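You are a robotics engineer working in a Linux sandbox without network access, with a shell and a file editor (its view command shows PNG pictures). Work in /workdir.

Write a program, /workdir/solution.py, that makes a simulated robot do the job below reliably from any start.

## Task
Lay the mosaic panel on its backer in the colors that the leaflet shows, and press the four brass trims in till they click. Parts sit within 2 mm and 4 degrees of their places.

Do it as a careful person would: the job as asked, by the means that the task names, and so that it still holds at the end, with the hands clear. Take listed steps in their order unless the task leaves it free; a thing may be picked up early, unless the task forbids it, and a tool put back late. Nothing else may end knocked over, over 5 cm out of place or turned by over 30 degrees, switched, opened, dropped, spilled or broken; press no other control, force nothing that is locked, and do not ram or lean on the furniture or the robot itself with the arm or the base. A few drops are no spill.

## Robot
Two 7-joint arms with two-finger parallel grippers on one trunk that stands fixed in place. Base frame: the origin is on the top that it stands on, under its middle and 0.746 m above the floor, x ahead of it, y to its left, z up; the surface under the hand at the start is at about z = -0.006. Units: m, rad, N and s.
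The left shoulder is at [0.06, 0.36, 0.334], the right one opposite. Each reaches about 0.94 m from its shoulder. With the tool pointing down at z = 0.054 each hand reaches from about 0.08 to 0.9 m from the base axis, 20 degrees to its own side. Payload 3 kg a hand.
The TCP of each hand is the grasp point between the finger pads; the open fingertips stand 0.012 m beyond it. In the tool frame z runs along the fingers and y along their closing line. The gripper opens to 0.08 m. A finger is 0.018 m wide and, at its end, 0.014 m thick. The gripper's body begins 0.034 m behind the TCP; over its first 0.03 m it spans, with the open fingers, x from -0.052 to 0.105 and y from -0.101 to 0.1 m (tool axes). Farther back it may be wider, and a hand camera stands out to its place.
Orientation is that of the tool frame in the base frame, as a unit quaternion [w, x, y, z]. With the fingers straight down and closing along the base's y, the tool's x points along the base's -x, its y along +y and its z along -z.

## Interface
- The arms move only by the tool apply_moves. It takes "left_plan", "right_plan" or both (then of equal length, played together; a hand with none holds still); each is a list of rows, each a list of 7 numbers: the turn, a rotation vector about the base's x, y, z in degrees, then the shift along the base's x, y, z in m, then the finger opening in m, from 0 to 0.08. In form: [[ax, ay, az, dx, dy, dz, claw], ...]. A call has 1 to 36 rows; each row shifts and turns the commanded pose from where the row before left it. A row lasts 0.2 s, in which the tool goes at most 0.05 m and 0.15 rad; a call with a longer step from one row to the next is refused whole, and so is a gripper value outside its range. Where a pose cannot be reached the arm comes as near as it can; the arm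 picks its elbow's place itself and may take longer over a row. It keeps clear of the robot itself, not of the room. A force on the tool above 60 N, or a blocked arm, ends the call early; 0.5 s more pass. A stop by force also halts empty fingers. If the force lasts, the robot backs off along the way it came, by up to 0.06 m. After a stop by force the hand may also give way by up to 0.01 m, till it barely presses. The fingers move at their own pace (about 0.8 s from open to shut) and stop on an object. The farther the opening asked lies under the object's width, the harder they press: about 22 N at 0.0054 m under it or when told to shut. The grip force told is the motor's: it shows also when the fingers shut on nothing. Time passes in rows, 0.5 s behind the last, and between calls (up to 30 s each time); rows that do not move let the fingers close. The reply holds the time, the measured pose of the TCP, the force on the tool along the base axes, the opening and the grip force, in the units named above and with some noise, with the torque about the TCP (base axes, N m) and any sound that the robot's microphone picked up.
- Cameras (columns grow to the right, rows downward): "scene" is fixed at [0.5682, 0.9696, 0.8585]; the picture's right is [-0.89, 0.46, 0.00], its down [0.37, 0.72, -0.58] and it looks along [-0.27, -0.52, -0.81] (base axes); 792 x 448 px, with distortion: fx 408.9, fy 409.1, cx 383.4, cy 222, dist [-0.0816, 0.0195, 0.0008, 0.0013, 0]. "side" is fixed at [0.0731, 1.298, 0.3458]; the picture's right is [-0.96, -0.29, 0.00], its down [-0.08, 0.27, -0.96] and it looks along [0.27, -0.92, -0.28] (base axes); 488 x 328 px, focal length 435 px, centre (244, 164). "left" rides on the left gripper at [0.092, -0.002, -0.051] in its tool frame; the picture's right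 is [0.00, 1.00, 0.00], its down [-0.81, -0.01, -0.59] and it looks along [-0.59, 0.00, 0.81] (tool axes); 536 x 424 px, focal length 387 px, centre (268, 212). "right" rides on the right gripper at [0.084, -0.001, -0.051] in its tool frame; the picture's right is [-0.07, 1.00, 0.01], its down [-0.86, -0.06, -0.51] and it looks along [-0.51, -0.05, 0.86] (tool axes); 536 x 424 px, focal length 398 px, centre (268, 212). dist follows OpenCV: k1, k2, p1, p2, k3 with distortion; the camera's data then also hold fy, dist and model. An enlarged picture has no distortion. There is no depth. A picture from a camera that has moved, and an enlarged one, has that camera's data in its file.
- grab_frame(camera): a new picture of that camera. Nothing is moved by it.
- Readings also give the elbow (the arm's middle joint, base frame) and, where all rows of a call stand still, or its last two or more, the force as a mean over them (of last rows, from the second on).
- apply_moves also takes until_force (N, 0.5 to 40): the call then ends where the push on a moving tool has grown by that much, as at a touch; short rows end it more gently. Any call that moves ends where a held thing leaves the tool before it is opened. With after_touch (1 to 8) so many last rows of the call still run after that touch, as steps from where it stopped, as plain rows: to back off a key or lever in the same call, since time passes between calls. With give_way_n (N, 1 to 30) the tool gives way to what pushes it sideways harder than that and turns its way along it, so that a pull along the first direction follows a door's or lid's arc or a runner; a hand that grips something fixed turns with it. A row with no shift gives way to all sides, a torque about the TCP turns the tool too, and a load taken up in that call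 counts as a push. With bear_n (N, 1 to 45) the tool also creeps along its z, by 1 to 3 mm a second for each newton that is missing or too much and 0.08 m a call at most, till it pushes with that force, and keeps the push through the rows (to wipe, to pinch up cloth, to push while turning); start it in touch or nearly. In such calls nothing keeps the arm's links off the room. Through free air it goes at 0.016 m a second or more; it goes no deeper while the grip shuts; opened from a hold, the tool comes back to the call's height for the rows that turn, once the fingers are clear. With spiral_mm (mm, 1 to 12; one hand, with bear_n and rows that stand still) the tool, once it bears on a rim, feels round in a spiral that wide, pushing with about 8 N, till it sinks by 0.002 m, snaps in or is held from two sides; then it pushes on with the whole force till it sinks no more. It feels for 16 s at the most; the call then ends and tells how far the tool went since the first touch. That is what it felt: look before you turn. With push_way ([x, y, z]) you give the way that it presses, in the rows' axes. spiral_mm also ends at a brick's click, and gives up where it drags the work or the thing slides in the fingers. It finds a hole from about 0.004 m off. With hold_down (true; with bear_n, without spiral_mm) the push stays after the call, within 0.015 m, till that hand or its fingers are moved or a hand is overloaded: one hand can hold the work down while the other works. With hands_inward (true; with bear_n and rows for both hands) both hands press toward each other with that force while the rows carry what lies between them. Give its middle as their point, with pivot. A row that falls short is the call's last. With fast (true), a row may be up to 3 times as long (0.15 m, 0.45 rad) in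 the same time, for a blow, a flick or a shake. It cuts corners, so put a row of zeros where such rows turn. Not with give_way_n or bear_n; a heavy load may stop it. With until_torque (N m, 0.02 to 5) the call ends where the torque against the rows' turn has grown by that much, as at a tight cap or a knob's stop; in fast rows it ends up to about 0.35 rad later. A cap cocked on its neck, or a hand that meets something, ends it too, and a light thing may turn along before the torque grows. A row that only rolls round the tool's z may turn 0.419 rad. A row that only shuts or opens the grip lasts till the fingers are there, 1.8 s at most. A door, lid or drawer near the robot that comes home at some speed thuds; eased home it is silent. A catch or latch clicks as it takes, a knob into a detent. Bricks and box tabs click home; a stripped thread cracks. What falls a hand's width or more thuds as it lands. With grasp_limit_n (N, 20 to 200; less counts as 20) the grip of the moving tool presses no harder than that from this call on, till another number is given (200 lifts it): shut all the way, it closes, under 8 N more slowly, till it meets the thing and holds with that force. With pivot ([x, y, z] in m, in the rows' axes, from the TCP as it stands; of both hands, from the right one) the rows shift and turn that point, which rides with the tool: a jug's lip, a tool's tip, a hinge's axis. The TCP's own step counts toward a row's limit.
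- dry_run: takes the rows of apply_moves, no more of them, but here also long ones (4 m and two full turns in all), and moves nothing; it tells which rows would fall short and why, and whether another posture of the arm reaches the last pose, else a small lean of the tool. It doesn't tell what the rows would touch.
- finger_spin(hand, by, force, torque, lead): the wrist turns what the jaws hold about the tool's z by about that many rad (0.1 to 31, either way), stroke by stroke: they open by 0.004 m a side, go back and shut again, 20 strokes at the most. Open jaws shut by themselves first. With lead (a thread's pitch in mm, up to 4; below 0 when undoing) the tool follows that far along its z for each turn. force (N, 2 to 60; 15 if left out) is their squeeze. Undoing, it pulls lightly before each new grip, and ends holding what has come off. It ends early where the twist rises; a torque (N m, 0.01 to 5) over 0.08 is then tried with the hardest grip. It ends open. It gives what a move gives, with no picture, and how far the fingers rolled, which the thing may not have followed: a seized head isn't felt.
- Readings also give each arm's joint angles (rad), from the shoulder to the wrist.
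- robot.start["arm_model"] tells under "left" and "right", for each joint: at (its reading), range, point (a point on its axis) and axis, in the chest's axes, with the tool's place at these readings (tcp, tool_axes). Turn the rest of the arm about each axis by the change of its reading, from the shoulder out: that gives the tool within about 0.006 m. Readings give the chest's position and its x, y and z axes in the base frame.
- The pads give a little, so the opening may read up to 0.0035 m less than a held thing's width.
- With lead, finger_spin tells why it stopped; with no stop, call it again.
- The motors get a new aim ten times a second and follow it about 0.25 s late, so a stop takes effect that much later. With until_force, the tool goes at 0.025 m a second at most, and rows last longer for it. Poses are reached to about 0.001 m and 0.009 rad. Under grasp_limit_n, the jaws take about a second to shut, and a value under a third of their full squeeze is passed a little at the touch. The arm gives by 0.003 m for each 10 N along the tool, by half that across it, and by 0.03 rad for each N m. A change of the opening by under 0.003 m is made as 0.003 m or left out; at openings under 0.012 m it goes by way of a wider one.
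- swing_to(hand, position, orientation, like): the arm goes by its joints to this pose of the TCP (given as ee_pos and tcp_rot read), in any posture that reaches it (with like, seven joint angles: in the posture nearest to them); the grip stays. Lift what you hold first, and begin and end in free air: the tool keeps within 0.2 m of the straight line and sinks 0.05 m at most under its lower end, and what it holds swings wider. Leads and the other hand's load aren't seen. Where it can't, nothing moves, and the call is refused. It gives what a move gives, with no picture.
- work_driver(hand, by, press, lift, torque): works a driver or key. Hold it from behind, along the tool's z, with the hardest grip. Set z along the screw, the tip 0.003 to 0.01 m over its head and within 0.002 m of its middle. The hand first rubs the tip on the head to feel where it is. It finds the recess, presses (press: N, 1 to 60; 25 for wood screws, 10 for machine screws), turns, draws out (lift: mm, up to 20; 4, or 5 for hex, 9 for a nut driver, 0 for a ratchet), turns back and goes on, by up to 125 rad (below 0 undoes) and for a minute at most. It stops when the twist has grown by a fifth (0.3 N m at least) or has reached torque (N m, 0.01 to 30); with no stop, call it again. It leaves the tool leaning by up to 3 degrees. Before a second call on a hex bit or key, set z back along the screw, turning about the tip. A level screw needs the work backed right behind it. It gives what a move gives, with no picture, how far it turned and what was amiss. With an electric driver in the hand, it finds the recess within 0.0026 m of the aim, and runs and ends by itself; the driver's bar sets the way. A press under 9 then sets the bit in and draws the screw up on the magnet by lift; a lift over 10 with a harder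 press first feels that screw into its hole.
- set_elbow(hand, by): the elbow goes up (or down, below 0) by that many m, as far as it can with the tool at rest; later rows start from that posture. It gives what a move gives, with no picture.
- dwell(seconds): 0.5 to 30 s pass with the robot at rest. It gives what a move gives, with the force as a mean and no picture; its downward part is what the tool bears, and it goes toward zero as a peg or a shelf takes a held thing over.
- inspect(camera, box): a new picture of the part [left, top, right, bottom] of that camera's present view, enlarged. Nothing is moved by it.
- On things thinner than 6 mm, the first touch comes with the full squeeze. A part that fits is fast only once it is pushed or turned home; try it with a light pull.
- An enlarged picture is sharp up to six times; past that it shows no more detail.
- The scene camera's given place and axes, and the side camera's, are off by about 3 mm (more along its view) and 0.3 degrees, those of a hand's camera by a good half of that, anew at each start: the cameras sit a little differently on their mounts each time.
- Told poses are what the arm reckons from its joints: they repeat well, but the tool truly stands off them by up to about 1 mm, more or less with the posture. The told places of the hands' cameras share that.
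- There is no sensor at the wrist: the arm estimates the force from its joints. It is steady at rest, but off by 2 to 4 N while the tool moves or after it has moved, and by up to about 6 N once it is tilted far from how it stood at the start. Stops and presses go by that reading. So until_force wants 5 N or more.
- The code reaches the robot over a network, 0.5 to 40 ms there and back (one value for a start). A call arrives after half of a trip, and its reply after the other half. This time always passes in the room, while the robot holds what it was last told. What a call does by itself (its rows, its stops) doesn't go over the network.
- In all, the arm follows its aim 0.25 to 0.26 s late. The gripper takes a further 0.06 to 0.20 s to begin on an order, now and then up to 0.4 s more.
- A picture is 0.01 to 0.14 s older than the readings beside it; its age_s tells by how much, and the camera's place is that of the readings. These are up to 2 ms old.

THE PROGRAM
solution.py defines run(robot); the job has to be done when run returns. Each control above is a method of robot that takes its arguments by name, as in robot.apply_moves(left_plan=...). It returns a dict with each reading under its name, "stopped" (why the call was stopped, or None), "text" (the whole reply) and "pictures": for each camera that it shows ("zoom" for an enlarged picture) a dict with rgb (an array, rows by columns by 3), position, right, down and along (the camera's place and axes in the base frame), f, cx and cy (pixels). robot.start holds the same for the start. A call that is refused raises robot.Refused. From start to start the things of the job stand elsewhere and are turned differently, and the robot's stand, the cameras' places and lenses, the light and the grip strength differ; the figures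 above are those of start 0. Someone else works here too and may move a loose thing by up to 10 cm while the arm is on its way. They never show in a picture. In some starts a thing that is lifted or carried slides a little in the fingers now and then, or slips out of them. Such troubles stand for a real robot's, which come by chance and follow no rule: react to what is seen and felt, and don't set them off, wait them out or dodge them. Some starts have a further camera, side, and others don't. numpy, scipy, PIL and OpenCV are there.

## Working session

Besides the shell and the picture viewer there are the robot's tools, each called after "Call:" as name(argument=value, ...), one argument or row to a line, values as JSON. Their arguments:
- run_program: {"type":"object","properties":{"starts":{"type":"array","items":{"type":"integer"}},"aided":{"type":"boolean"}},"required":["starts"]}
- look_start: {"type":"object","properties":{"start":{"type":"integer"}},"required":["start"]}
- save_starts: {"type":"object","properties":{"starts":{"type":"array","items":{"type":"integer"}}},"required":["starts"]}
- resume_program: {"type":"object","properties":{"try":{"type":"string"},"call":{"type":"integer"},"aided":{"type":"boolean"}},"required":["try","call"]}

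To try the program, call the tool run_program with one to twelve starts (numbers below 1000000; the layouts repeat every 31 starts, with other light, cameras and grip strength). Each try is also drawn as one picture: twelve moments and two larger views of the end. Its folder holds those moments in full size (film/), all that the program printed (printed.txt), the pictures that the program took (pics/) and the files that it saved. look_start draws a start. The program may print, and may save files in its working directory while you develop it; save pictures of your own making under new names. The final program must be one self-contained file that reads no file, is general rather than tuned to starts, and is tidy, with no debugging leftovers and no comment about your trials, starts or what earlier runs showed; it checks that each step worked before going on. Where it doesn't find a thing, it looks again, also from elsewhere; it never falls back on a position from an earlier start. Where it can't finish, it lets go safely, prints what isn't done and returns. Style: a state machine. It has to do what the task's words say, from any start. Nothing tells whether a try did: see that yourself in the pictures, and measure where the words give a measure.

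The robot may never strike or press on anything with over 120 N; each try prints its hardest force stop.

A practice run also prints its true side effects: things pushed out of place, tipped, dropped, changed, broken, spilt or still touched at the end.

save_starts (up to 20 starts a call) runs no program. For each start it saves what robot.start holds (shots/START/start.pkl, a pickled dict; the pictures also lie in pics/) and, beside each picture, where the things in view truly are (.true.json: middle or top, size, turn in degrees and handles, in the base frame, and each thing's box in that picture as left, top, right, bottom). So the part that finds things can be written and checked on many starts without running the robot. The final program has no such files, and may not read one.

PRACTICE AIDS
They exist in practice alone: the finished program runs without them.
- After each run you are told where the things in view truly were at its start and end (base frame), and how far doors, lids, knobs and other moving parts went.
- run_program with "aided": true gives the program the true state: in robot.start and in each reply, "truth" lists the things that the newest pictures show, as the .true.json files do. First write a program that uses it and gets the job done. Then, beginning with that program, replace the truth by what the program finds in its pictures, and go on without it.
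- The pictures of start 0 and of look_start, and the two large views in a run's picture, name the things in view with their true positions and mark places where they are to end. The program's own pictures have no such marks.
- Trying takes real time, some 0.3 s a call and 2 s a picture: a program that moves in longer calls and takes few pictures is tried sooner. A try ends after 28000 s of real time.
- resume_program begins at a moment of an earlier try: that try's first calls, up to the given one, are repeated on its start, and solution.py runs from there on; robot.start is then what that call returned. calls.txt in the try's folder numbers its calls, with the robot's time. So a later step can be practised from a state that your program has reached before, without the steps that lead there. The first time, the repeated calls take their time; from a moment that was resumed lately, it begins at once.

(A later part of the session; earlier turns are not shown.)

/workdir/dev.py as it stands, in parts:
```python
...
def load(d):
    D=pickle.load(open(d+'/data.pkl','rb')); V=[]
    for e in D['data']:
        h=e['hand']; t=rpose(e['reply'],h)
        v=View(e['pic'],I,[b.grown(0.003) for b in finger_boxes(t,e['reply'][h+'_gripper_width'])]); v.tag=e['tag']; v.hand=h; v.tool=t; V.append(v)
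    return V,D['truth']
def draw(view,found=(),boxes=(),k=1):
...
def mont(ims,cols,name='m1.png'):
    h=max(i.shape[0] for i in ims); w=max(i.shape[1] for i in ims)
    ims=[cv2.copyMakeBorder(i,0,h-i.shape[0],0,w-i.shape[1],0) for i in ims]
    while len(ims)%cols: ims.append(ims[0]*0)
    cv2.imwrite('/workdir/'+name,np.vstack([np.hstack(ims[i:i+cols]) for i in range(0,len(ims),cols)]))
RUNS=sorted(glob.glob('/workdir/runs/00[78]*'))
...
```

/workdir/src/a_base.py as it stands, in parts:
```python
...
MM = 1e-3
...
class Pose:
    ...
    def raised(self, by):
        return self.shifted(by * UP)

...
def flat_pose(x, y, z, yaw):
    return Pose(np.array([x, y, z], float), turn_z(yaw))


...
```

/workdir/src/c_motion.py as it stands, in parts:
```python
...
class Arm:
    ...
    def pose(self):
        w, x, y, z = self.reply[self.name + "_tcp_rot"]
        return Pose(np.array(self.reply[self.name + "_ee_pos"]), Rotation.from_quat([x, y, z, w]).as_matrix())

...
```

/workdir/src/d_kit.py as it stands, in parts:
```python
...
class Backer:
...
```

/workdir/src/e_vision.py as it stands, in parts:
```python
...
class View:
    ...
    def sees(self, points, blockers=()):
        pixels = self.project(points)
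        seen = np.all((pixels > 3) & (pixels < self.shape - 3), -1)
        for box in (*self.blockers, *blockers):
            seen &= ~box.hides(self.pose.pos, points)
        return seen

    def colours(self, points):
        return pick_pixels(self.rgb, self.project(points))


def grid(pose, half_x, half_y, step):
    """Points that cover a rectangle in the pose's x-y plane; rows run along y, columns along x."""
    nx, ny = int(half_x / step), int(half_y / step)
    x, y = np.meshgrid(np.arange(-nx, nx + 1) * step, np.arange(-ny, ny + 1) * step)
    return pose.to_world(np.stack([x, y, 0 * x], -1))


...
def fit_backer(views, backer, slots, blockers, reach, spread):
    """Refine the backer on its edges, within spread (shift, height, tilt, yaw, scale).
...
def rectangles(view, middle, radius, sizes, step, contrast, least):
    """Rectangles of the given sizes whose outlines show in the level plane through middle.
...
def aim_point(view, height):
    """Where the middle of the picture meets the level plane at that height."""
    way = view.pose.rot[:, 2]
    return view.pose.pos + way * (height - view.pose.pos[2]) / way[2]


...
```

```bash
cd /workdir && cat src/d_kit.py src/e_vision.py dev.py t1.py
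```

```text
# --------------------------------------------------------------------------
# The kit. These are its proportions; its scale is measured on the backer.
# The backer's frame lies under its middle: x runs along the rows, y away from the red mark.
# --------------------------------------------------------------------------

SIZES = {"short tile": (48, 23, 10), "medium tile": (73, 23, 10), "long tile": (98, 23, 10),
         "short trim": (131, 12, 16), "long trim": (259, 12, 16)}
SIZES = {kind: np.array(size) * MM for kind, size in SIZES.items()}
TILES = [kind for kind in SIZES if kind.endswith("tile")]
PLATE = np.array([275, 179, 10]) * MM
FIELD = np.array([231, 135]) * MM                 # the area of the tiles' pockets
ROWS, ROW_PITCH, CHANNEL, JOINT = 5, 27 * MM, 16 * MM, 4 * MM
RIB_THICK, RIB_CREST, RIB_WALL, RIB_HIGH, BEVEL = 1.8 * MM, 0.6 * MM, 2 * MM, 5 * MM, 0.25 * MM


@dataclass(eq=False)
class Slot:
    """A place on the backer and what belongs in it."""
    kind: str
    colour: str
    x: float
    y: float
    yaw: float
    step: int
    filled: bool = False
    clicked: bool = False
    attempts: int = 0

    def __str__(self):
        return f"{self.colour} {self.kind} of step {self.step}"


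@dataclass(eq=False)
class Part:
    """A loose tile or trim."""
    kind: str
    colour: str
    box: Box


@dataclass(frozen=True, eq=False)
class Backer:
    pose: Pose
    scale: float

    @property
    def box(self):
        size = (PLATE + RIB_HIGH * UP) * self.scale
        return Box(self.pose * flat_pose(0, 0, size[2] / 2, 0), size)

    def seat(self, slot):
        """The slot's part as it is to lie."""
        size = SIZES[slot.kind]
        middle = np.array([slot.x, slot.y, PLATE[2] + size[2] / 2]) * self.scale
        return Box(self.pose * flat_pose(*middle, slot.yaw), size * self.scale)


def make_slots(rows):
    """The leaflet's steps: the rows from the far one to the red mark, the short trims, the long trims."""
    slots = []
    for number, row in enumerate(rows):
        x = -FIELD[0] / 2
        for kind, colour in row:
            pitch = SIZES[kind][0] + JOINT
            slots.append(Slot(kind, colour, x + pitch / 2, (ROWS // 2 - number) * ROW_PITCH, 0.0, number + 2))
            x += pitch
    x, y = (FIELD + CHANNEL) / 2
    slots += [Slot("short trim", "brass", side * x, 0.0, np.pi / 2, ROWS + 2) for side in (-1, 1)]
    slots += [Slot("long trim", "brass", 0.0, side * y, 0.0, ROWS + 3) for side in (-1, 1)]
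    return slots


def rib_lines(slots):
    """The middle lines of the ribs, as pairs of (x, y) in the backer's frame."""
    x, y = FIELD / 2
    out_x, out_y = FIELD / 2 + CHANNEL
    lines = [((-x, at), (x, at)) for at in np.linspace(-y, y, ROWS + 1)]
    for side in (-1, 1):
        lines += [((-out_x, side * out_y), (out_x, side * out_y)),
                  ((side * x, -y), (side * x, y)), ((side * out_x, -y), (side * out_x, y))]
    for slot in slots:
        end = slot.x + (SIZES[slot.kind][0] + JOINT) / 2
        if slot.kind in TILES and end < x - JOINT:
            lines.append(((end, slot.y - ROW_PITCH / 2), (end, slot.y + ROW_PITCH / 2)))
    return np.array(lines)


# --------------------------------------------------------------------------
# Vision
# --------------------------------------------------------------------------

def pick_pixels(image, pixels):
    """Bilinear look-up of an array of pixel positions."""
    at = (pixels - 0.5).astype(np.float32).reshape(-1, pixels.shape[-2], 2)
    found = cv2.remap(image, at, None, cv2.INTER_LINEAR, borderMode=cv2.BORDER_REPLICATE)
    return found.reshape(*pixels.shape[:-1], *image.shape[2:])


def camera_pose(picture):
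    axes = np.stack([picture["right"], picture["down"], picture["along"]], 1)
    return Pose(np.array(picture["position"], float), Rotation.from_matrix(axes).as_matrix())


class View:
    """A picture of a hand camera, with the camera's pose and the boxes that block its sight."""

    def __init__(self, picture, mount, blockers):
        self.rgb = picture["rgb"].astype(np.float32)
        self.log = cv2.GaussianBlur(np.log(self.rgb + 25), (0, 0), 0.6)
        self.told = camera_pose(picture)
        self.pose = self.told * mount
        self.focal, self.centre = picture["f"], np.array([picture["cx"], picture["cy"]])
        self.shape = np.array(self.rgb.shape[1::-1])
        self.blockers = list(blockers)

    def project(self, points, pose=None):
        local = (pose or self.pose).to_local(points)
        return self.centre + self.focal * local[..., :2] / np.maximum(local[..., 2:], 1e-3)

    def sees(self, points, blockers=()):
        pixels = self.project(points)
        seen = np.all((pixels > 3) & (pixels < self.shape - 3), -1)
        for box in (*self.blockers, *blockers):
            seen &= ~box.hides(self.pose.pos, points)
        return seen

    def colours(self, points):
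        return pick_pixels(self.rgb, self.project(points))


def grid(pose, half_x, half_y, step):
    """Points that cover a rectangle in the pose's x-y plane; rows run along y, columns along x."""
    nx, ny = int(half_x / step), int(half_y / step)
    x, y = np.meshgrid(np.arange(-nx, nx + 1) * step, np.arange(-ny, ny + 1) * step)
    return pose.to_world(np.stack([x, y, 0 * x], -1))


def pieces(start, end, length, trim, beside=((0, 0, 0),)):
    """A line, less trim at both ends, cut into pieces.

    Each is a row of its middle, its half vector and the offsets of four edges that run along it.
    """
    span = np.linalg.norm(end - start)
    way = (end - start) / span
    count = max(1, int(round((span - 2 * trim) / length)))
    half = (span - 2 * trim) / count / 2
    rows = np.tile(np.vstack([start, way * half, np.resize(beside, (4, 3))]), (count, 1, 1))
    rows[:, 0] += way * (trim + half * (2 * np.arange(count)[:, None] + 1))
    return rows


@dataclass
class Sightings:
    """Where pieces of a model's lines were found in a view."""
    view: View
    points: np.ndarray       # in the model's frame
    normals: np.ndarray      # across the line, in the picture
    pixels: np.ndarray
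    weights: np.ndarray
    reach: np.ndarray        # how far it was looked for, in pixels

    def misses(self, points, camera=None):
        return np.sum((self.view.project(points, camera) - self.pixels) * self.normals, 1)

    def trust(self, misses):
        return self.weights / (1 + (misses / np.maximum(0.6, self.reach / 4)) ** 2) ** 2


def sight(view, pose, lines, reach, blockers, scale=1.0):
    """Look across each piece of a model for its pattern of edges, whichever of their sides is the lighter."""
    ends = pose.to_world((lines[:, :1] + np.linspace(-1, 1, 7)[:, None] * lines[:, 1:2]) * scale)
    beside = pose.to_world((lines[:, :1] + lines[:, 2:]) * scale)
    seen = view.sees(np.concatenate([ends[:, ::6], beside], 1), blockers).all(1)
    if not seen.any():
        return None
    lines, ends = lines[seen], ends[seen]
    along = view.project(ends)
    normals = (along[:, -1] - along[:, 0])[:, ::-1] * [1, -1]
    normals /= np.linalg.norm(normals, axis=1, keepdims=True) + 1e-9
    shifts = np.sum((view.project(beside[seen]) - along[:, 3:4]) * normals[:, None], 2)
    reach = np.clip(reach * view.focal / view.pose.to_local(ends[:, 3])[:, 2], 1.5, 30)

    span = np.ceil(reach.max() + np.abs(shifts).max()) + 4
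    across = np.arange(-span - 0.75, span + 0.8, 0.5)[:, None] * normals[:, None, None]
    profile = pick_pixels(view.log, along[:, :, None] + across).mean(1)
    contrast = np.linalg.norm(profile[:, 3:] - profile[:, :-3], axis=2)
    offsets = np.arange(-np.ceil(reach.max()) - 1, np.ceil(reach.max()) + 1.1, 0.5)
    row = np.arange(len(lines))
    where = np.broadcast_arrays(row[:, None, None], 2 * (shifts[..., None] + offsets + span))
    response = ndimage.map_coordinates(contrast / (contrast + 0.3), where, order=1).mean(1)

    inner = response[:, 1:-1]
    peaks = (inner >= response[:, :-2]) & (inner > response[:, 2:]) & (np.abs(offsets[1:-1]) <= reach[:, None])
    best = np.argmax(peaks * inner * np.exp(-0.3 * (offsets[1:-1] / reach[:, None]) ** 2), 1) + 1
    before, peak, after = response[row, best - 1], response[row, best], response[row, best + 1]
    found = offsets[best] + 0.25 * np.clip((after - before) / (2 * peak - before - after + 1e-9), -1, 1)
    weights = peaks.any(1) * peak ** 2 / (peak ** 2 + 0.13 ** 2)
    return Sightings(view, lines[:, 0], normals, along[:, 3] + found[:, None] * normals, weights, reach)


def adjust(values, prior, spread, misses, trust, rounds=3):
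    """Robust least squares for values that are expected within spread of prior."""
    for _ in range(rounds):
        now = misses(values)
        weights = trust(now) / 0.5 ** 2
        slope = np.stack([(misses(values + 1e-5 * unit) - now) / 1e-5 for unit in np.eye(len(values))], 1)
        gram = slope.T @ (weights[:, None] * slope) + np.diag(spread ** -2.0)
        values = values - np.linalg.solve(gram, slope.T @ (weights * now) + (values - prior) / spread ** 2)
    return values


def fit_lines(look, place, spread, reaches):
    """Fit a model to its sightings. look(values, reach) sights it, place(values, points) poses it.

    Returns the values, the last sightings and how well each piece agrees (0 to 1).
    """
    values, found = np.zeros(len(spread)), []

    def misses(trial):
        return np.concatenate([s.misses(place(trial, s.points)) for s in found])

    def trust(now):
        parts = np.split(now, np.cumsum([len(s.points) for s in found])[:-1])
        return np.concatenate([s.trust(part) for s, part in zip(found, parts)])

    for reach in reaches:
        found = [s for s in look(values, reach) if s]
        if not found:
            return values, found, np.zeros(0)
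        values = adjust(values, 0 * values, np.asarray(spread, float), misses, trust)
    return values, found, np.concatenate([s.weights for s in found]) * np.exp(-(misses(values) / 1.1) ** 4)


def narrowing(reach):
    """Search widths that start at reach and end at a millimetre."""
    return np.geomspace(reach, MM, 2 + int(np.ceil(1.5 * np.log2(reach / MM))))


def backer_edges(slots, eye, with_ribs):
    """Pieces of the backer's outline, and of its ribs, as an eye (given in the backer's frame) sees them."""
    edges = []
    for axis, side in itertools.product((0, 1), (-1, 1)):
        out, way = side * np.eye(3)[axis], np.eye(3)[1 - axis] * PLATE / 2
        rim = out * (PLATE / 2 - BEVEL) + (PLATE[2] - BEVEL) * UP
        crest = out * (FIELD[axis] / 2 + CHANNEL + RIB_CREST / 2) + (PLATE[2] + RIB_HIGH) * UP
        slant, crest_slant = ((eye - at) @ out / (eye - at)[2] for at in (rim, crest))
        foot = out * PLATE / 2 - rim if slant > 0.15 else 0 * UP
        at = crest if crest_slant < slant else rim
        edges.append(pieces(at - way, at + way, 5 * MM, 8 * MM, (0 * UP, foot)))
    for start, end in np.pad(rib_lines(slots), ((0, 0), (0, 0), (0, 1)), constant_values=PLATE[2] + RIB_HIGH):
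        out = np.cross(end - start, UP) / np.linalg.norm(end - start)
        slant = (eye - start) @ out / (eye - start)[2]
        if with_ribs and abs(slant) > 0.2:
            out *= np.sign(slant) / 2
            foot = out * RIB_THICK - RIB_HIGH * UP
            edges.append(pieces(start, end, 9 * MM, 2.5 * MM,
                                (foot, foot + RIB_WALL * UP, out * RIB_CREST, -out * RIB_CREST)))
    return np.concatenate(edges)


def fit_backer(views, backer, slots, blockers, reach, spread):
    """Refine the backer on its edges, within spread (shift, height, tilt, yaw, scale).

    Also gives the sightings and their agreement.
    """
    shift, height, tilt, yaw, scale = spread

    def moved(values):
        return Backer(backer.pose.nudged(values), backer.scale * (1 + values[6]))

    def look(values, width):
        at = moved(values)
        laid = [at.seat(slot).grown((MM, MM, 0)) for slot in slots if slot.filled]
        return [sight(view, at.pose, backer_edges(slots, at.pose.to_local(view.pose.pos) / at.scale, width < 4.1 * MM),
                      width, [*blockers, *laid], at.scale) for view in views]

    def place(values, points):
        at = moved(values)
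        return at.pose.to_world(points * at.scale)

    values, found, agreement = fit_lines(look, place, [shift, shift, height, tilt, tilt, yaw, scale], narrowing(reach))
    return moved(values), found, agreement


def box_edges(size, eye, top_only):
    """Pieces of the upper edges of a box, with the lower ones that an eye (given in the box's frame) can see."""
    edges = []
    for axis, side in itertools.product((0, 1), (-1, 1)):
        out, way = side * np.eye(3)[axis], np.eye(3)[1 - axis] * size / 2
        rim = (out + UP) * size / 2
        shows_side = not top_only and (eye - rim) @ out > 0.15 * (eye - rim)[2]
        edges.append(pieces(rim - way, rim + way, max(4 * MM, size[1 - axis] / 9), 1.8 * MM,
                            (0 * UP, -size * UP * shows_side)))
    return np.concatenate(edges)


def fit_box(views, box, blockers, reach, spread, top_only=False):
    """Refine a box on its edges, within spread (three shifts, three turns). Also gives a score from 0 to 1."""
    def look(values, width):
        at = box.pose.nudged(values)
        return [sight(view, at, box_edges(box.size, at.to_local(view.pose.pos), top_only), width, blockers)
                for view in views]

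    values, found, agreement = fit_lines(look, lambda v, points: box.pose.nudged(v).to_world(points),
                                         spread, narrowing(reach))
    if not found:
        return box, 0.0
    at = np.concatenate([s.points for s in found]) / box.size
    rims = [agreement[(at[:, 2] > 0.49) & (side * at[:, axis] > 0.499)] for axis in (0, 1) for side in (-1, 1)]
    worst = min(rim.mean() if len(rim) else 0.5 for rim in rims)
    return Box(box.pose.nudged(values), box.size), float(agreement.mean() + worst) / 2


def rectangles(view, middle, radius, sizes, step, contrast, least):
    """Rectangles of the given sizes whose outlines show in the level plane through middle.

    Returns (score, key of the size, pose), the best first.
    """
    points = grid(Pose(middle, np.eye(3)), radius, radius, step)
    blur = 0.4 * step * view.focal / np.linalg.norm(view.pose.pos - middle)
    plan = pick_pixels(cv2.GaussianBlur(view.log, (0, 0), blur), view.project(points))
    seen = view.sees(points).astype(np.float32)
    size, centre = len(plan), len(plan) // 2
    best = {key: np.zeros((2, size, size), np.float32) for key in sizes}
    for degrees in np.arange(0, 180, 2.5):
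        warp = cv2.getRotationMatrix2D((centre, centre), degrees, 1)
        image = cv2.warpAffine(plan, warp, (size, size))
        valid = cv2.erode(cv2.warpAffine(seen, warp, (size, size)), np.ones((5, 5))) > 0.99
        steps = [cv2.blur(cv2.Sobel(image, -1, dx, 1 - dx, ksize=1), (5 - 4 * dx, 1 + 4 * dx)) for dx in (1, 0)]
        steps = [np.sqrt(cv2.transform(s * s, np.ones((1, 3)))) for s in steps]
        ends, sides = (np.clip(a - 0.5 * b, 0, None) ** 2 * valid for a, b in (steps, steps[::-1]))
        ends, sides = ends / (ends + contrast ** 2), sides / (sides + contrast ** 2)
        for key, (length, width, _) in sizes.items():
            long, wide = round(length / step), round(width / step)
            end = cv2.blur(ends, (1, int(0.8 * wide) | 1))
            side = cv2.blur(sides, (int(0.9 * long) | 1, 1))
            four = [np.roll(end, long // 2, 1), np.roll(end, long // 2 - long, 1),
                    np.roll(side, wide // 2, 0), np.roll(side, wide // 2 - wide, 0)]
            crossing = cv2.dilate(end, np.ones((1, max(1, long - 9))))
            score = np.minimum.reduce(four) / 2 + sum(four) / 8 - 0.15 * crossing
            score[:, :long // 2] = score[:, -long // 2:] = 0
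            score = cv2.warpAffine(score, warp, (size, size), flags=cv2.WARP_INVERSE_MAP | cv2.INTER_NEAREST)
            better = score > best[key][0]
            best[key][0][better], best[key][1][better] = score[better], np.radians(degrees)
    found = []
    for key, (score, yaw) in best.items():
        for row, column in np.argwhere((score > least) & (score >= ndimage.maximum_filter(score, 7))):
            found.append((float(score[row, column]), key, Pose(points[row, column], turn_z(float(yaw[row, column])))))
    return sorted(found, key=lambda item: -item[0])


def aim_point(view, height):
    """Where the middle of the picture meets the level plane at that height."""
    way = view.pose.rot[:, 2]
    return view.pose.pos + way * (height - view.pose.pos[2]) / way[2]


def find_backer(view, table):
    """The backer in a view from high above, or None. Its scale and height are rough."""
    sizes = {scale: PLATE * scale for scale in np.arange(0.84, 1.17, 0.015)}
    best, best_score = None, 0.3
    for _, scale, pose in rectangles(view, aim_point(view, table + PLATE[2]), 0.4, sizes, 3.5 * MM, 0.5, 0.15)[:10]:
        guess = Backer(pose.raised(-PLATE[2]), scale)
        backer, _, agreement = fit_backer([view], guess, [], [], 6 * MM, (0.01, 1e-5, 1e-4, 0.05, 0.03))
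        marks = [view.colours(grid(backer.pose * flat_pose(0, side * (PLATE[1] / 2 - 2 * MM) * backer.scale,
                                                           PLATE[2], 0), 0.025, 0.004, MM)) for side in (-1, 1)]
        redness = [np.log(mark[..., 0].mean(1) / mark[..., 1:].mean(1).max(1)).max() for mark in marks]
        if len(agreement) > 60 and agreement.mean() > best_score and abs(redness[0] - redness[1]) > 0.15:
            best_score = agreement.mean()
            best = Backer(backer.pose * flat_pose(0, 0, 0, np.pi * (redness[0] < redness[1])), backer.scale)
    return best


def calibrate(views, backer, slots, scale_spread):
    """A hand camera's true mount and the backer, from that camera's views of the backer out of several poses."""
    found = []
    for view in views:
        fits = [fit_backer([view], backer, slots, [], reach, (0.005, 0.005, 0.004, 0.02, 1e-5))
                for reach in (5 * MM, 10 * MM)]
        _, sightings, agreement = max(fits, key=lambda fit: fit[2].sum())
        if agreement.sum() > 0.3 * max(40, len(agreement)):
            found.append(replace(sightings[0], weights=agreement))
    if len(found) < 3:
        raise Setback("the backer was not seen well enough to gauge the camera")

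    def unpack(values):
        mount = Pose(values[:3], turn(values[3:6]))
        return mount, Backer(backer.pose.nudged([*values[6:9], 0, 0, values[9]]), backer.scale * (1 + values[10]))

    def misses(values):
        mount, at = unpack(values)
        return np.concatenate([s.misses(at.pose.to_world(s.points * at.scale), (s.view.told * mount).nudged(slack))
                               for s, slack in zip(found, values[11:].reshape(-1, 6))])

    spread = np.array([2.5 * MM] * 3 + [0.004] * 3 + [0.02] * 3 + [0.05, scale_spread]
                      + ([0.15 * MM] * 3 + [0.0005] * 3) * len(found))
    weights = np.concatenate([s.weights for s in found])
    return unpack(adjust(0 * spread, 0 * spread, spread, misses, lambda _: weights))


import glob,pickle,sys,time
exec(''.join(open(f).read() for f in sorted(glob.glob('/workdir/src/*.py'))))
np.set_printoptions(precision=4,suppress=True,linewidth=200)
I=Pose(np.zeros(3),np.eye(3))
def rpose(r,h):
    w,x,y,z=r[h+'_tcp_rot']; return Pose(np.array(r[h+'_ee_pos']),Rotation.from_quat([x,y,z,w]).as_matrix())
def load(d):
    D=pickle.load(open(d+'/data.pkl','rb')); V=[]
    for e in D['data']:
        h=e['hand']; t=rpose(e['reply'],h)
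        v=View(e['pic'],I,[b.grown(0.003) for b in finger_boxes(t,e['reply'][h+'_gripper_width'])]); v.tag=e['tag']; v.hand=h; v.tool=t; V.append(v)
    return V,D['truth']
def draw(view,found=(),boxes=(),k=1):
    im=cv2.resize(view.rgb[:,:,::-1].astype(np.uint8),None,fx=k,fy=k,interpolation=cv2.INTER_CUBIC)
    for s in found:
        if s.view is view:
            for p,w in zip(s.pixels,s.weights): cv2.circle(im,tuple(np.round((p*k-.5)*16).astype(int).tolist()),20,(0,int(255*w),int(255*(1-w))),-1,cv2.LINE_AA,4)
    for b in boxes:
        c=view.project(b.corners())*k-.5
        if np.abs(c).max()>5000: continue
        for i,j in itertools.combinations(range(8),2):
            if np.count_nonzero(CORNERS[i]+CORNERS[j])==2: cv2.line(im,tuple(np.round(c[i]*16).astype(int).tolist()),tuple(np.round(c[j]*16).astype(int).tolist()),(255,0,255),1,cv2.LINE_AA,4)
    return im
def mont(ims,cols,name='m1.png'):
    h=max(i.shape[0] for i in ims); w=max(i.shape[1] for i in ims)
    ims=[cv2.copyMakeBorder(i,0,h-i.shape[0],0,w-i.shape[1],0) for i in ims]
    while len(ims)%cols: ims.append(ims[0]*0)
    cv2.imwrite('/workdir/'+name,np.vstack([np.hstack(ims[i:i+cols]) for i in range(0,len(ims),cols)]))
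RUNS=sorted(glob.glob('/workdir/runs/00[78]*'))
K={'s':'short tile','m':'medium tile','l':'long tile'}; C={'wh':'white','bl':'black','br':'brown','gr':'green'}
_w='lwh sbl mbr mgr lbr swh sbr mwh lbl lgr mbl sbr mbr sgr lwh'.split()
ROWS0=[[(K[w[0]],C[w[1:]]) for w in _w[3*i:3*i+3]] for i in range(5)]
from dev import *
ims=[]; S=make_slots(ROWS0); out={}
for d in RUNS:
    V,T=load(d); print(d[-8:],T[0]['centre'],T[0]['foot_top_z'],T[0]['yaw'],round(T[0]['size'][0]/.275,4))
    bs=[find_backer(v,0.0) for v in V if v.tag=='survey']
    print('  ',[(b.pose.pos[:2].round(3).tolist(),round(float(b.scale),3)) if b else None for b in bs])
    b=[b for b in bs if b][0]
    for h in HANDS:
        C_=[v for v in V if v.tag=='calib' and v.hand==h]
        if len(C_)<3: continue
        t=time.time(); m,b2=calibrate(C_,b,S,0.03)
        print('  ',h,len(C_),m.pos*1000,turn_vector(m.rot)*1000,b2.pose.pos,round(np.degrees(b2.pose.yaw),2),round(b2.scale,4),'%.1fs'%(time.time()-t))
        out[d,h]=(m.pos,m.rot,b2.pose.pos,b2.pose.rot,b2.scale)
        o=[]
        for v in C_:
            v.pose=v.told*m; b3,f,ag=fit_backer([v],b2,S,[],2*MM,(0.005,0.005,1e-5,0.02,1e-5)); o.append('%.2f %s'%(ag.mean(),((b3.pose.pos-b2.pose.pos)*1000).round(1)))
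            ims.append(draw(v,f))
        print('      ',*o)
mont(ims[:5]+ims[10:14],3); pickle.dump(out,open('cal.pkl','wb'))
```

```bash
cd /workdir && cat ex4.py; ls runs; ls shots/0 shots/0/pics
```

```text
import pickle
def run(robot):
    room=Room(); A=[Arm(robot,h,room) for h in HANDS]; A[0].other,A[1].other=A[1],A[0]
    s=robot.start
    cam={}
    for a in A:
        p=s['pictures'][a.name]
        cam[a.name]=a.pose.inverse()*Pose(p['position'],np.stack([p['right'],p['down'],p['along']],1))
    data=[]
    def snap(a,tag):
        a.play(a.rows(rest=1))
        r=robot.grab_frame(camera=a.name)
        data.append(dict(tag=tag,hand=a.name,pic=r['pictures'][a.name],reply={k:v for k,v in a.reply.items() if k!='pictures'},truth=r.get('truth'),keys=list(r)))
    def look(point,dist,yaws,leans,tag,arms=A):
        best=None
        for a in arms:
            for yaw in yaws:
                for lean in leans:
                    t=tool_pose([0,0,0],np.radians(yaw),np.radians(lean)); c=t*cam[a.name]
                    t=t.shifted(np.array(point)-c.to_world([0,-0.12*dist,dist]))
                    r=a.route([t])
                    if r:
                        cost=r[1]+0.3*np.abs(r[0][0]-a.joints).max()
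                        if best is None or cost<best[0]: best=(cost,a,r[0][0])
        if best is None: print('no view',tag); return
        best[1].go(best[2]); snap(best[1],tag); return best[1]
    for a in A: a.rise(0.36-a.pose.pos[2])
    for a in A: a.park()
    B=s['truth'][0]; c=np.array(B['centre'])
    for y in np.arange(0.86,-0.5,-0.19):
        if abs(y-c[1])<0.55: look([0.3,y,0],0.46,(90,-90),(-25,),'survey')
    room.foot_x[:]=c[0]+0.095
    for a in A:
        for yaw,lean,d in((90,0,0.24),(90,-25,0.15),(180,0,0.26),(-90,0,0.15),(-90,-25,0.27)):
            look(c,d,(yaw,),(lean,),'calib',[a])
    look(c+[0.14,-0.2,0.05],0.38,(180,150,210),(0,),'leaf')
    look(c+[0.14,-0.27,0.05],0.25,(180,150,210),(0,),'leaf2')
    pickle.dump(dict(data=data,truth=s['truth']),open('data.pkl','wb'))
    rng=np.random.default_rng(0)
    if abs(c[0]-0.407)<1e-4 or abs(c[0]-0.372)<1e-4:
      f=open('servo.txt','w')
      a=look(c,0.15,(90,),(0,),'x',A[:1])
      for k in range(6):
        g=tool_pose(c+[rng.uniform(-.06,0),rng.uniform(-.08,.08),0.05],np.pi/2+rng.uniform(-.1,.1))
        a.glide(g.raised(0.04)); a.glide(g); out=[]
        def err(): return g.pos-a.pose.pos, turn_vector(g.rot@a.pose.rot.T)
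        def log(): e,r=err(); out.append('(%.1f %.1f %.1f|%.0f %.0f %.0f)'%(*(e*1000),*(r*1000)))
        log()
        for i in range(4):
            e,r=err()
            if k%3==0: a.play(a.rows(e,r))
            elif k%3==1: a.play(a.rows(e+0.004*UP,r)+a.rows(-0.004*UP,speed=0.01))
            else: a.play(a.rows(e+0.002*UP,r)+a.rows(-0.0035*UP)+a.rows(0.0025*UP)+a.rows(-0.001*UP))
            log()
        print('ABC'[k%3],*out,file=f)
      f.close()
002_start1
004_start7
005_start7
006_start0
006_start4
006_start7
007_start7
008_start0
008_start10
008_start2
008_start4
008_start9
009_start4
shots/0:
pics
start.pkl

shots/0/pics:
000_left.json
000_left.png
000_left.true.json
000_right.json
000_right.png
000_right.true.json
000_scene.json
000_scene.png
000_scene.true.json
000_side.json
000_side.png
000_side.true.json
```

View /workdir/start0/pics/000_scene.png

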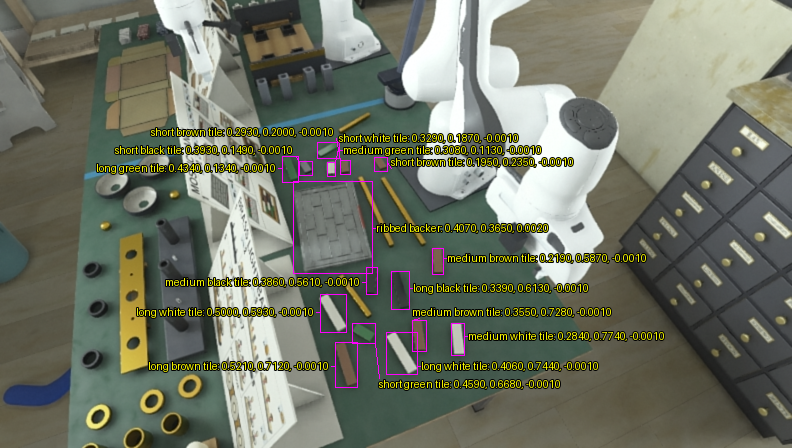

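```bash
cd /workdir && nproc && free -g | head -2 && cat > t3.py <<'E'
from dev import *
V,T=load(RUNS[1]); print(RUNS)
for v in V: print(v.tag,v.hand,v.pose.pos,v.focal)
mont([draw(v) for v in V if v.tag=='survey'],3)
mont([draw(v) for v in V if v.tag!='survey'],3,'m2.png')
E
python t3.py
```

```text
2
               total        used        free      shared  buff/cache   available
Mem:               3           0           3           0           0           3
['/workdir/runs/007_start7', '/workdir/runs/008_start0', '/workdir/runs/008_start10', '/workdir/runs/008_start2', '/workdir/runs/008_start4', '/workdir/runs/008_start9']
survey left [0.2995 0.8949 0.4618] 387.2
survey left [0.2998 0.7051 0.461 ] 387.2
survey left [0.2999 0.515  0.4618] 387.2
survey left [0.2987 0.325  0.4615] 387.2
survey left [0.2996 0.1351 0.4614] 387.2
survey left [ 0.299  -0.0547  0.4612] 387.2
calib left [0.4067 0.4832 0.2122] 387.2
calib left [0.407  0.3762 0.1522] 387.2
calib left [0.2788 0.3642 0.23  ] 387.2
calib left [0.407  0.2913 0.1332] 387.2
calib left [0.4076 0.3448 0.2726] 387.2
calib right [0.4134 0.3608 0.1532] 397.9
calib right [0.3017 0.3748 0.242 ] 397.9
leaf right [0.421  0.2558 0.4019] 397.9
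```

View /workdir/m1.png

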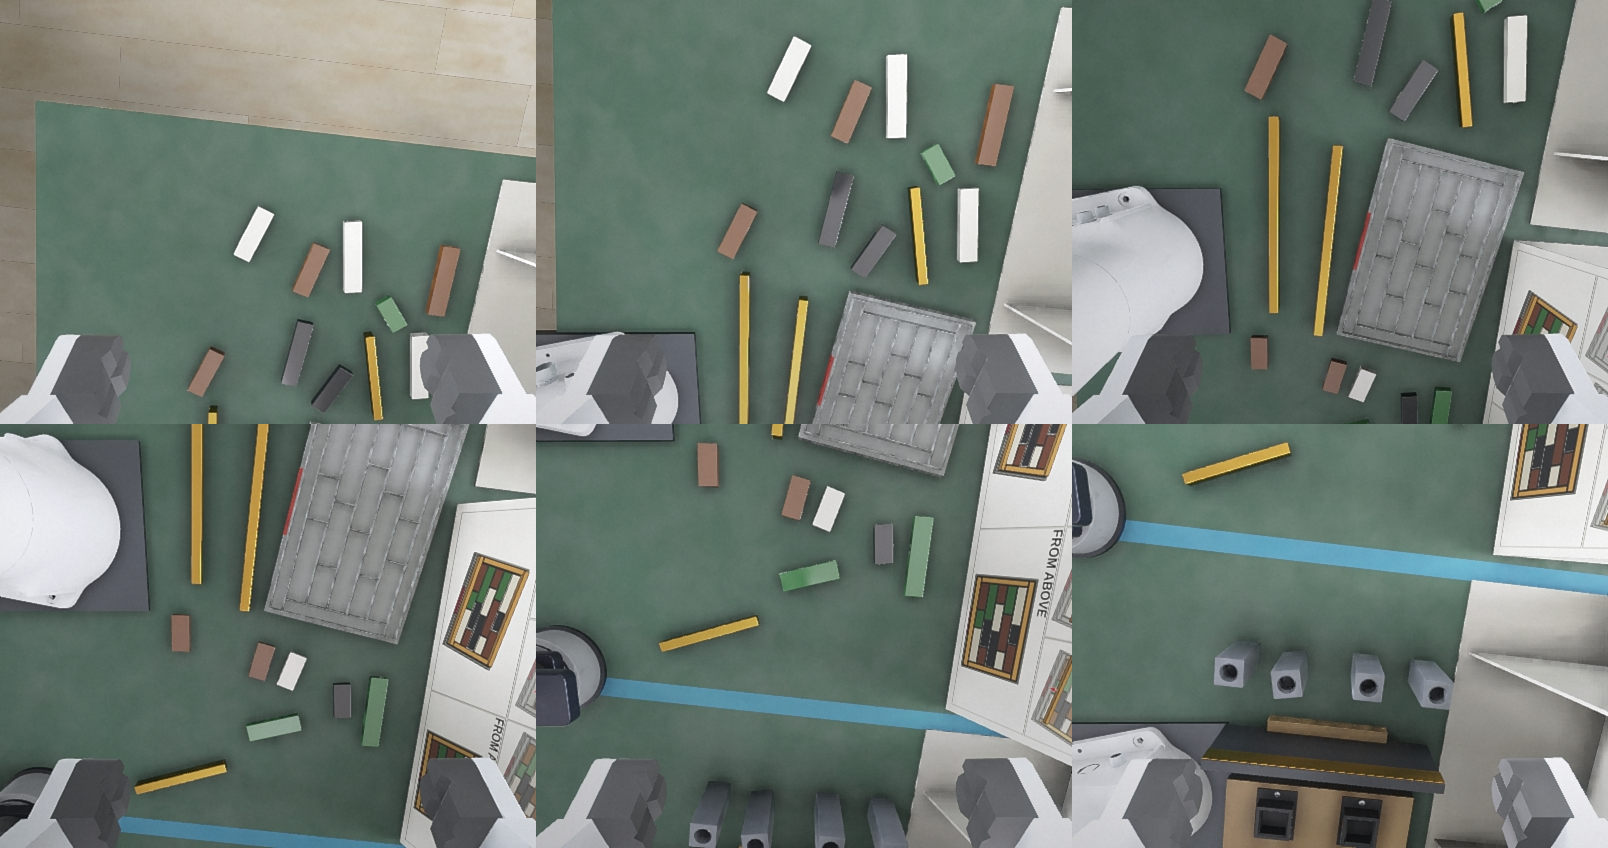

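View /workdir/m2.png

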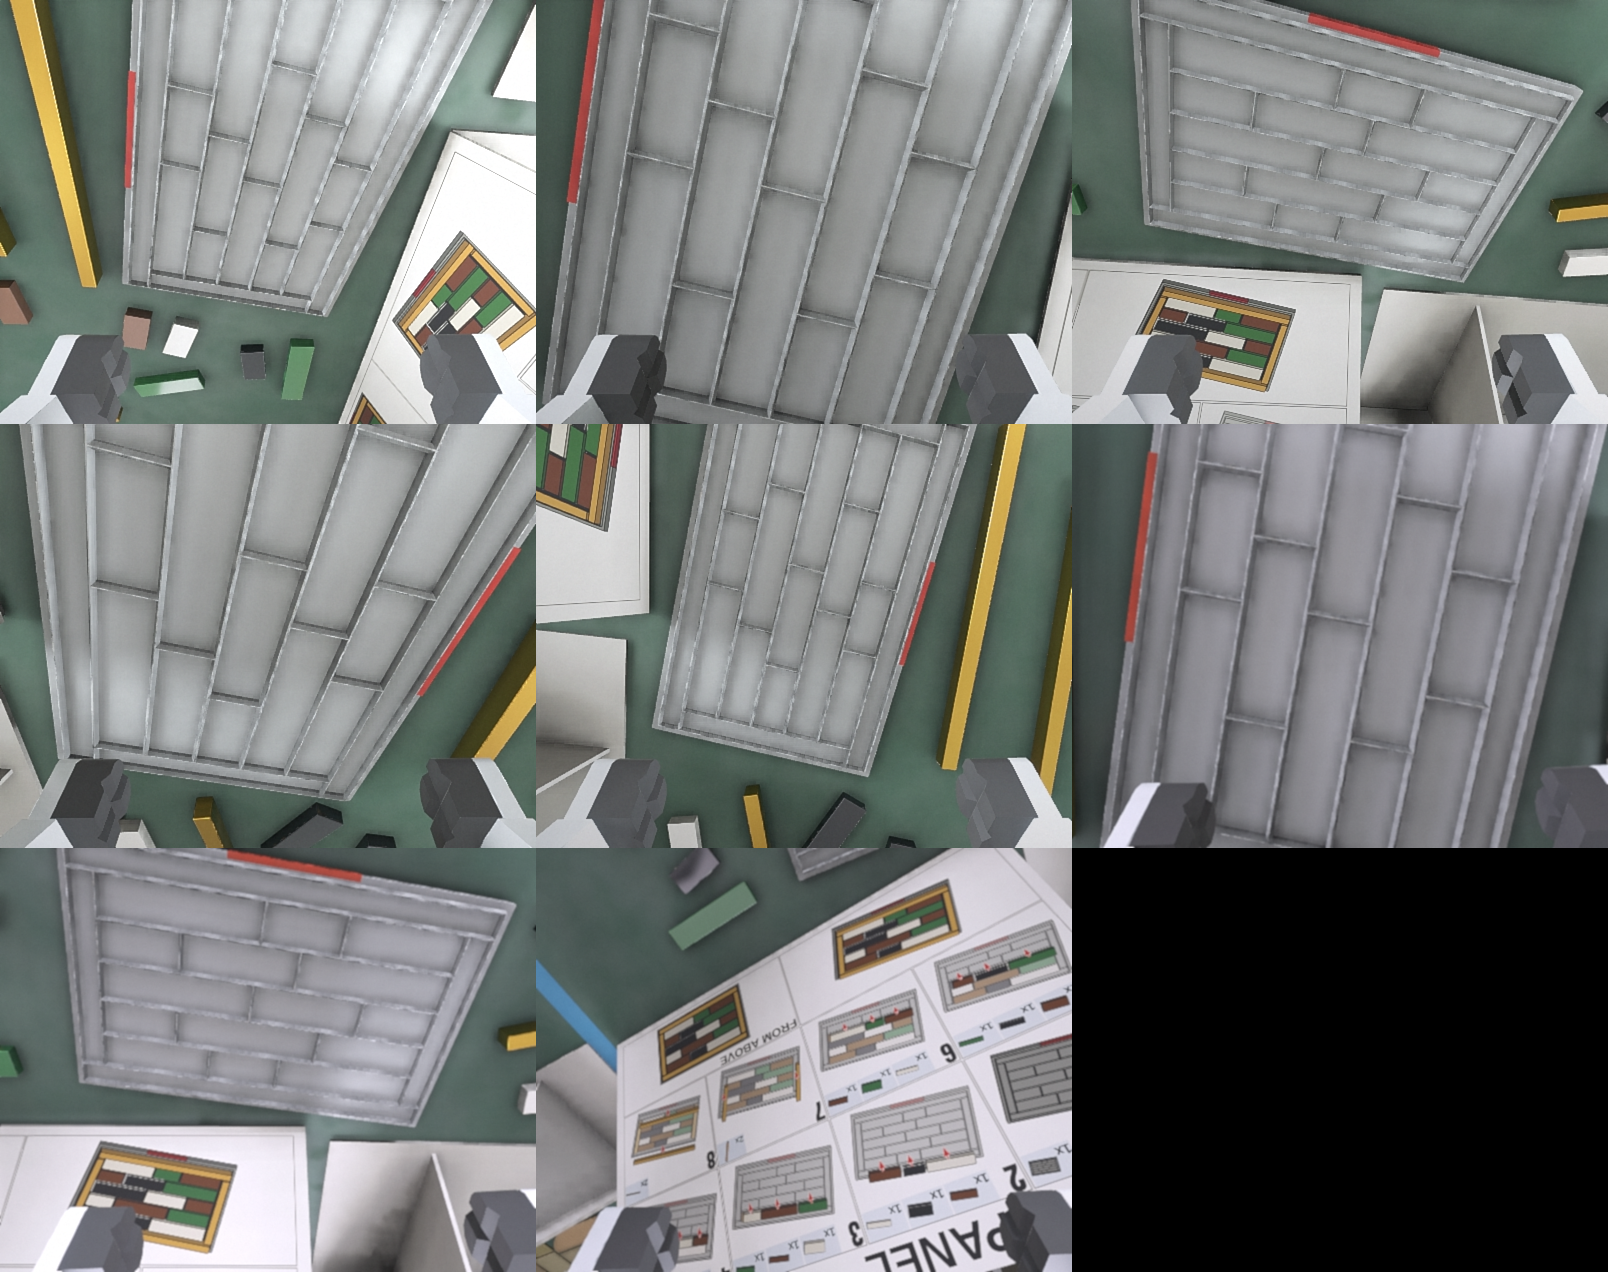

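```bash
cd /workdir && cat > t4.py <<'E'
from dev import *
import json
tl=[]
for i in range(21):
    for f in glob.glob(f'shots/{i}/pics/*.true.json'):
        J=json.load(open(f)); J=J if isinstance(J,list) else J.get('things',J)
        for t in J:
            if t.get('tilt',0)>2: tl.append((i,t))
print(tl[:5])
for d in RUNS:
    V,T=load(d); c=np.array(T[0]['centre'])
    for v in V:
        if v.tag!='survey': continue
        sizes = {scale: PLATE * scale for scale in np.arange(0.84, 1.17, 0.015)}
        o=[]
        for sc, scale, pose in rectangles(v, aim_point(v, PLATE[2]), 0.4, sizes, 3.5 * MM, 0.5, 0.15)[:6]:
            b, _, ag = fit_backer([v], Backer(pose.raised(-PLATE[2]), scale), [], [], 6 * MM, (0.01, 1e-5, 1e-4, 0.05, 0.03))
            top=b.pose.raised(PLATE[2])
            ins=np.log(v.colours(grid(top,*(FIELD/2*b.scale),4*MM))+10); red=ins[...,0]-ins[...,1]
            spread=np.percentile(np.abs(red-np.median(red)),80)
            strip=np.log(v.colours(grid(top,0.025,PLATE[1]/2*b.scale+2*MM,MM)).mean(1)+10); r=strip[:,0]-strip[:,1]-np.median(red)
            o.append((np.linalg.norm(b.pose.pos[:2]-c[:2])<0.01,sc,ag.mean() if len(ag) else 0,spread,r[:8].max(),r[-8:].max()))
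        t=[x for x in o if x[0]][:1]; f=sorted([x for x in o if not x[0]],key=lambda x:-abs(x[4]-x[5])+5*x[3])[:1]
        print(d[-7:],*['%d sc%.2f ag%.2f sp%.3f r%.2f %.2f |'%x for x in t+f])
E
python t4.py
```

```text
[]
_start7 0 sc0.22 ag0.25 sp0.027 r0.05 0.23 |
_start7 1 sc0.40 ag0.81 sp0.008 r-0.00 0.64 | 0 sc0.24 ag0.44 sp0.008 r-0.01 0.02 |
_start7 1 sc0.54 ag0.82 sp0.008 r0.00 0.64 |
_start7 1 sc0.40 ag0.74 sp0.004 r0.01 0.65 | 0 sc0.24 ag0.66 sp0.004 r0.01 0.06 |
_start7 0 sc0.18 ag0.23 sp0.088 r0.13 0.30 |
_start0 0 sc0.16 ag0.33 sp0.030 r0.23 0.14 |
_start0 0 sc0.15 ag0.18 sp0.099 r0.17 -0.03 |
_start0 1 sc0.43 ag0.59 sp0.007 r-0.00 0.69 | 0 sc0.25 ag0.41 sp0.009 r-0.00 -0.06 |
_start0 1 sc0.22 ag0.77 sp0.006 r0.00 0.61 | 0 sc0.18 ag0.45 sp0.010 r0.00 0.00 |
_start0 0 sc0.19 ag0.18 sp0.026 r0.39 -0.01 |
_start0 0 sc0.20 ag0.30 sp0.162 r-0.09 0.19 |
start10 0 sc0.18 ag0.30 sp0.019 r0.20 0.00 |
start10 1 sc0.21 ag0.74 sp0.007 r0.00 0.58 | 0 sc0.22 ag0.58 sp0.007 r0.00 0.04 |
start10 1 sc0.50 ag0.71 sp0.007 r0.00 0.64 | 0 sc0.26 ag0.42 sp0.008 r0.03 0.48 |
start10 1 sc0.59 ag0.82 sp0.008 r0.00 0.66 |
start10 0 sc0.22 ag0.27 sp0.127 r0.32 0.12 |
_start2 0 sc0.17 ag0.39 sp0.009 r-0.00 -0.01 |
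_start2 1 sc0.29 ag0.77 sp0.006 r-0.00 0.52 | 0 sc0.23 ag0.66 sp0.006 r-0.04 0.00 |
_start2 1 sc0.38 ag0.79 sp0.007 r-0.00 0.70 | 0 sc0.23 ag0.40 sp0.008 r-0.03 0.00 |
_start2 0 sc0.19 ag0.50 sp0.010 r-0.00 0.00 |
_start2 0 sc0.20 ag0.50 sp0.048 r0.21 -0.05 |
_start2 0 sc0.21 ag0.33 sp0.196 r0.19 -0.12 |
_start4 0 sc0.17 ag0.30 sp0.027 r0.18 0.00 |
_start4 1 sc0.36 ag0.66 sp0.007 r0.00 0.74 | 0 sc0.27 ag0.70 sp0.007 r-0.00 0.73 |
_start4 1 sc0.44 ag0.79 sp0.006 r0.00 0.75 |
_start4 1 sc0.23 ag0.60 sp0.005 r-0.00 0.62 | 0 sc0.19 ag0.45 sp0.008 r-0.00 0.20 |
_start4 0 sc0.17 ag0.30 sp0.024 r-0.03 0.32 |
_start9 0 sc0.20 ag0.34 sp0.032 r0.01 0.19 |
_start9 0 sc0.21 ag0.33 sp0.037 r0.22 -0.24 |
_start9 1 sc0.39 ag0.75 sp0.006 r-0.01 0.67 | 0 sc0.28 ag0.49 sp0.006 r-0.00 0.39 |
_start9 1 sc0.60 ag0.87 sp0.007 r-0.01 0.75 |
_start9 1 sc0.26 ag0.86 sp0.007 r0.01 0.77 | 0 sc0.23 ag0.30 sp0.052 r0.20 -0.02 |
_start9 0 sc0.23 ag0.48 sp0.058 r0.22 0.10 |
```

```bash
cd /workdir && cat > t3.py <<'E'
from dev import *
ims=[]
for d in RUNS[:1]+RUNS[2:]:
    V,T=load(d)
    S=[v for v in V if v.tag=='survey']
    pts=grid(flat_pose(0.3,T[0]['centre'][1],T[0]['foot_top_z'][0],-np.pi/2),0.68,0.33,0.0017)[::-1]
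    acc=np.zeros(pts.shape); best=np.full(pts.shape[:2],9.)
    for v in S:
        dd=np.where(v.sees(pts),np.abs(pts[...,1]-v.pose.pos[1]),9); m=dd<best; acc[m]=v.colours(pts)[m]; best=np.minimum(best,dd)
    im=acc[...,::-1].astype(np.uint8).copy(); cv2.putText(im,d[-7:],(5,20),0,.7,(0,255,255),2); ims.append(im)
mont(ims,2)
ims=[]
for i in range(21):
    im=cv2.imread(f'shots/{i}/pics/000_scene.png'); im=cv2.resize(im,(528,int(528*im.shape[0]/im.shape[1])),interpolation=cv2.INTER_AREA)[:330]; cv2.putText(im,str(i),(5,20),0,.7,(0,255,255),2); ims.append(im)
mont([ims[i] for i in range(21) if i not in (0,2,4,7,9,10)],3,'m2.png')
E
python t3.py
```

```text
(no output)
```

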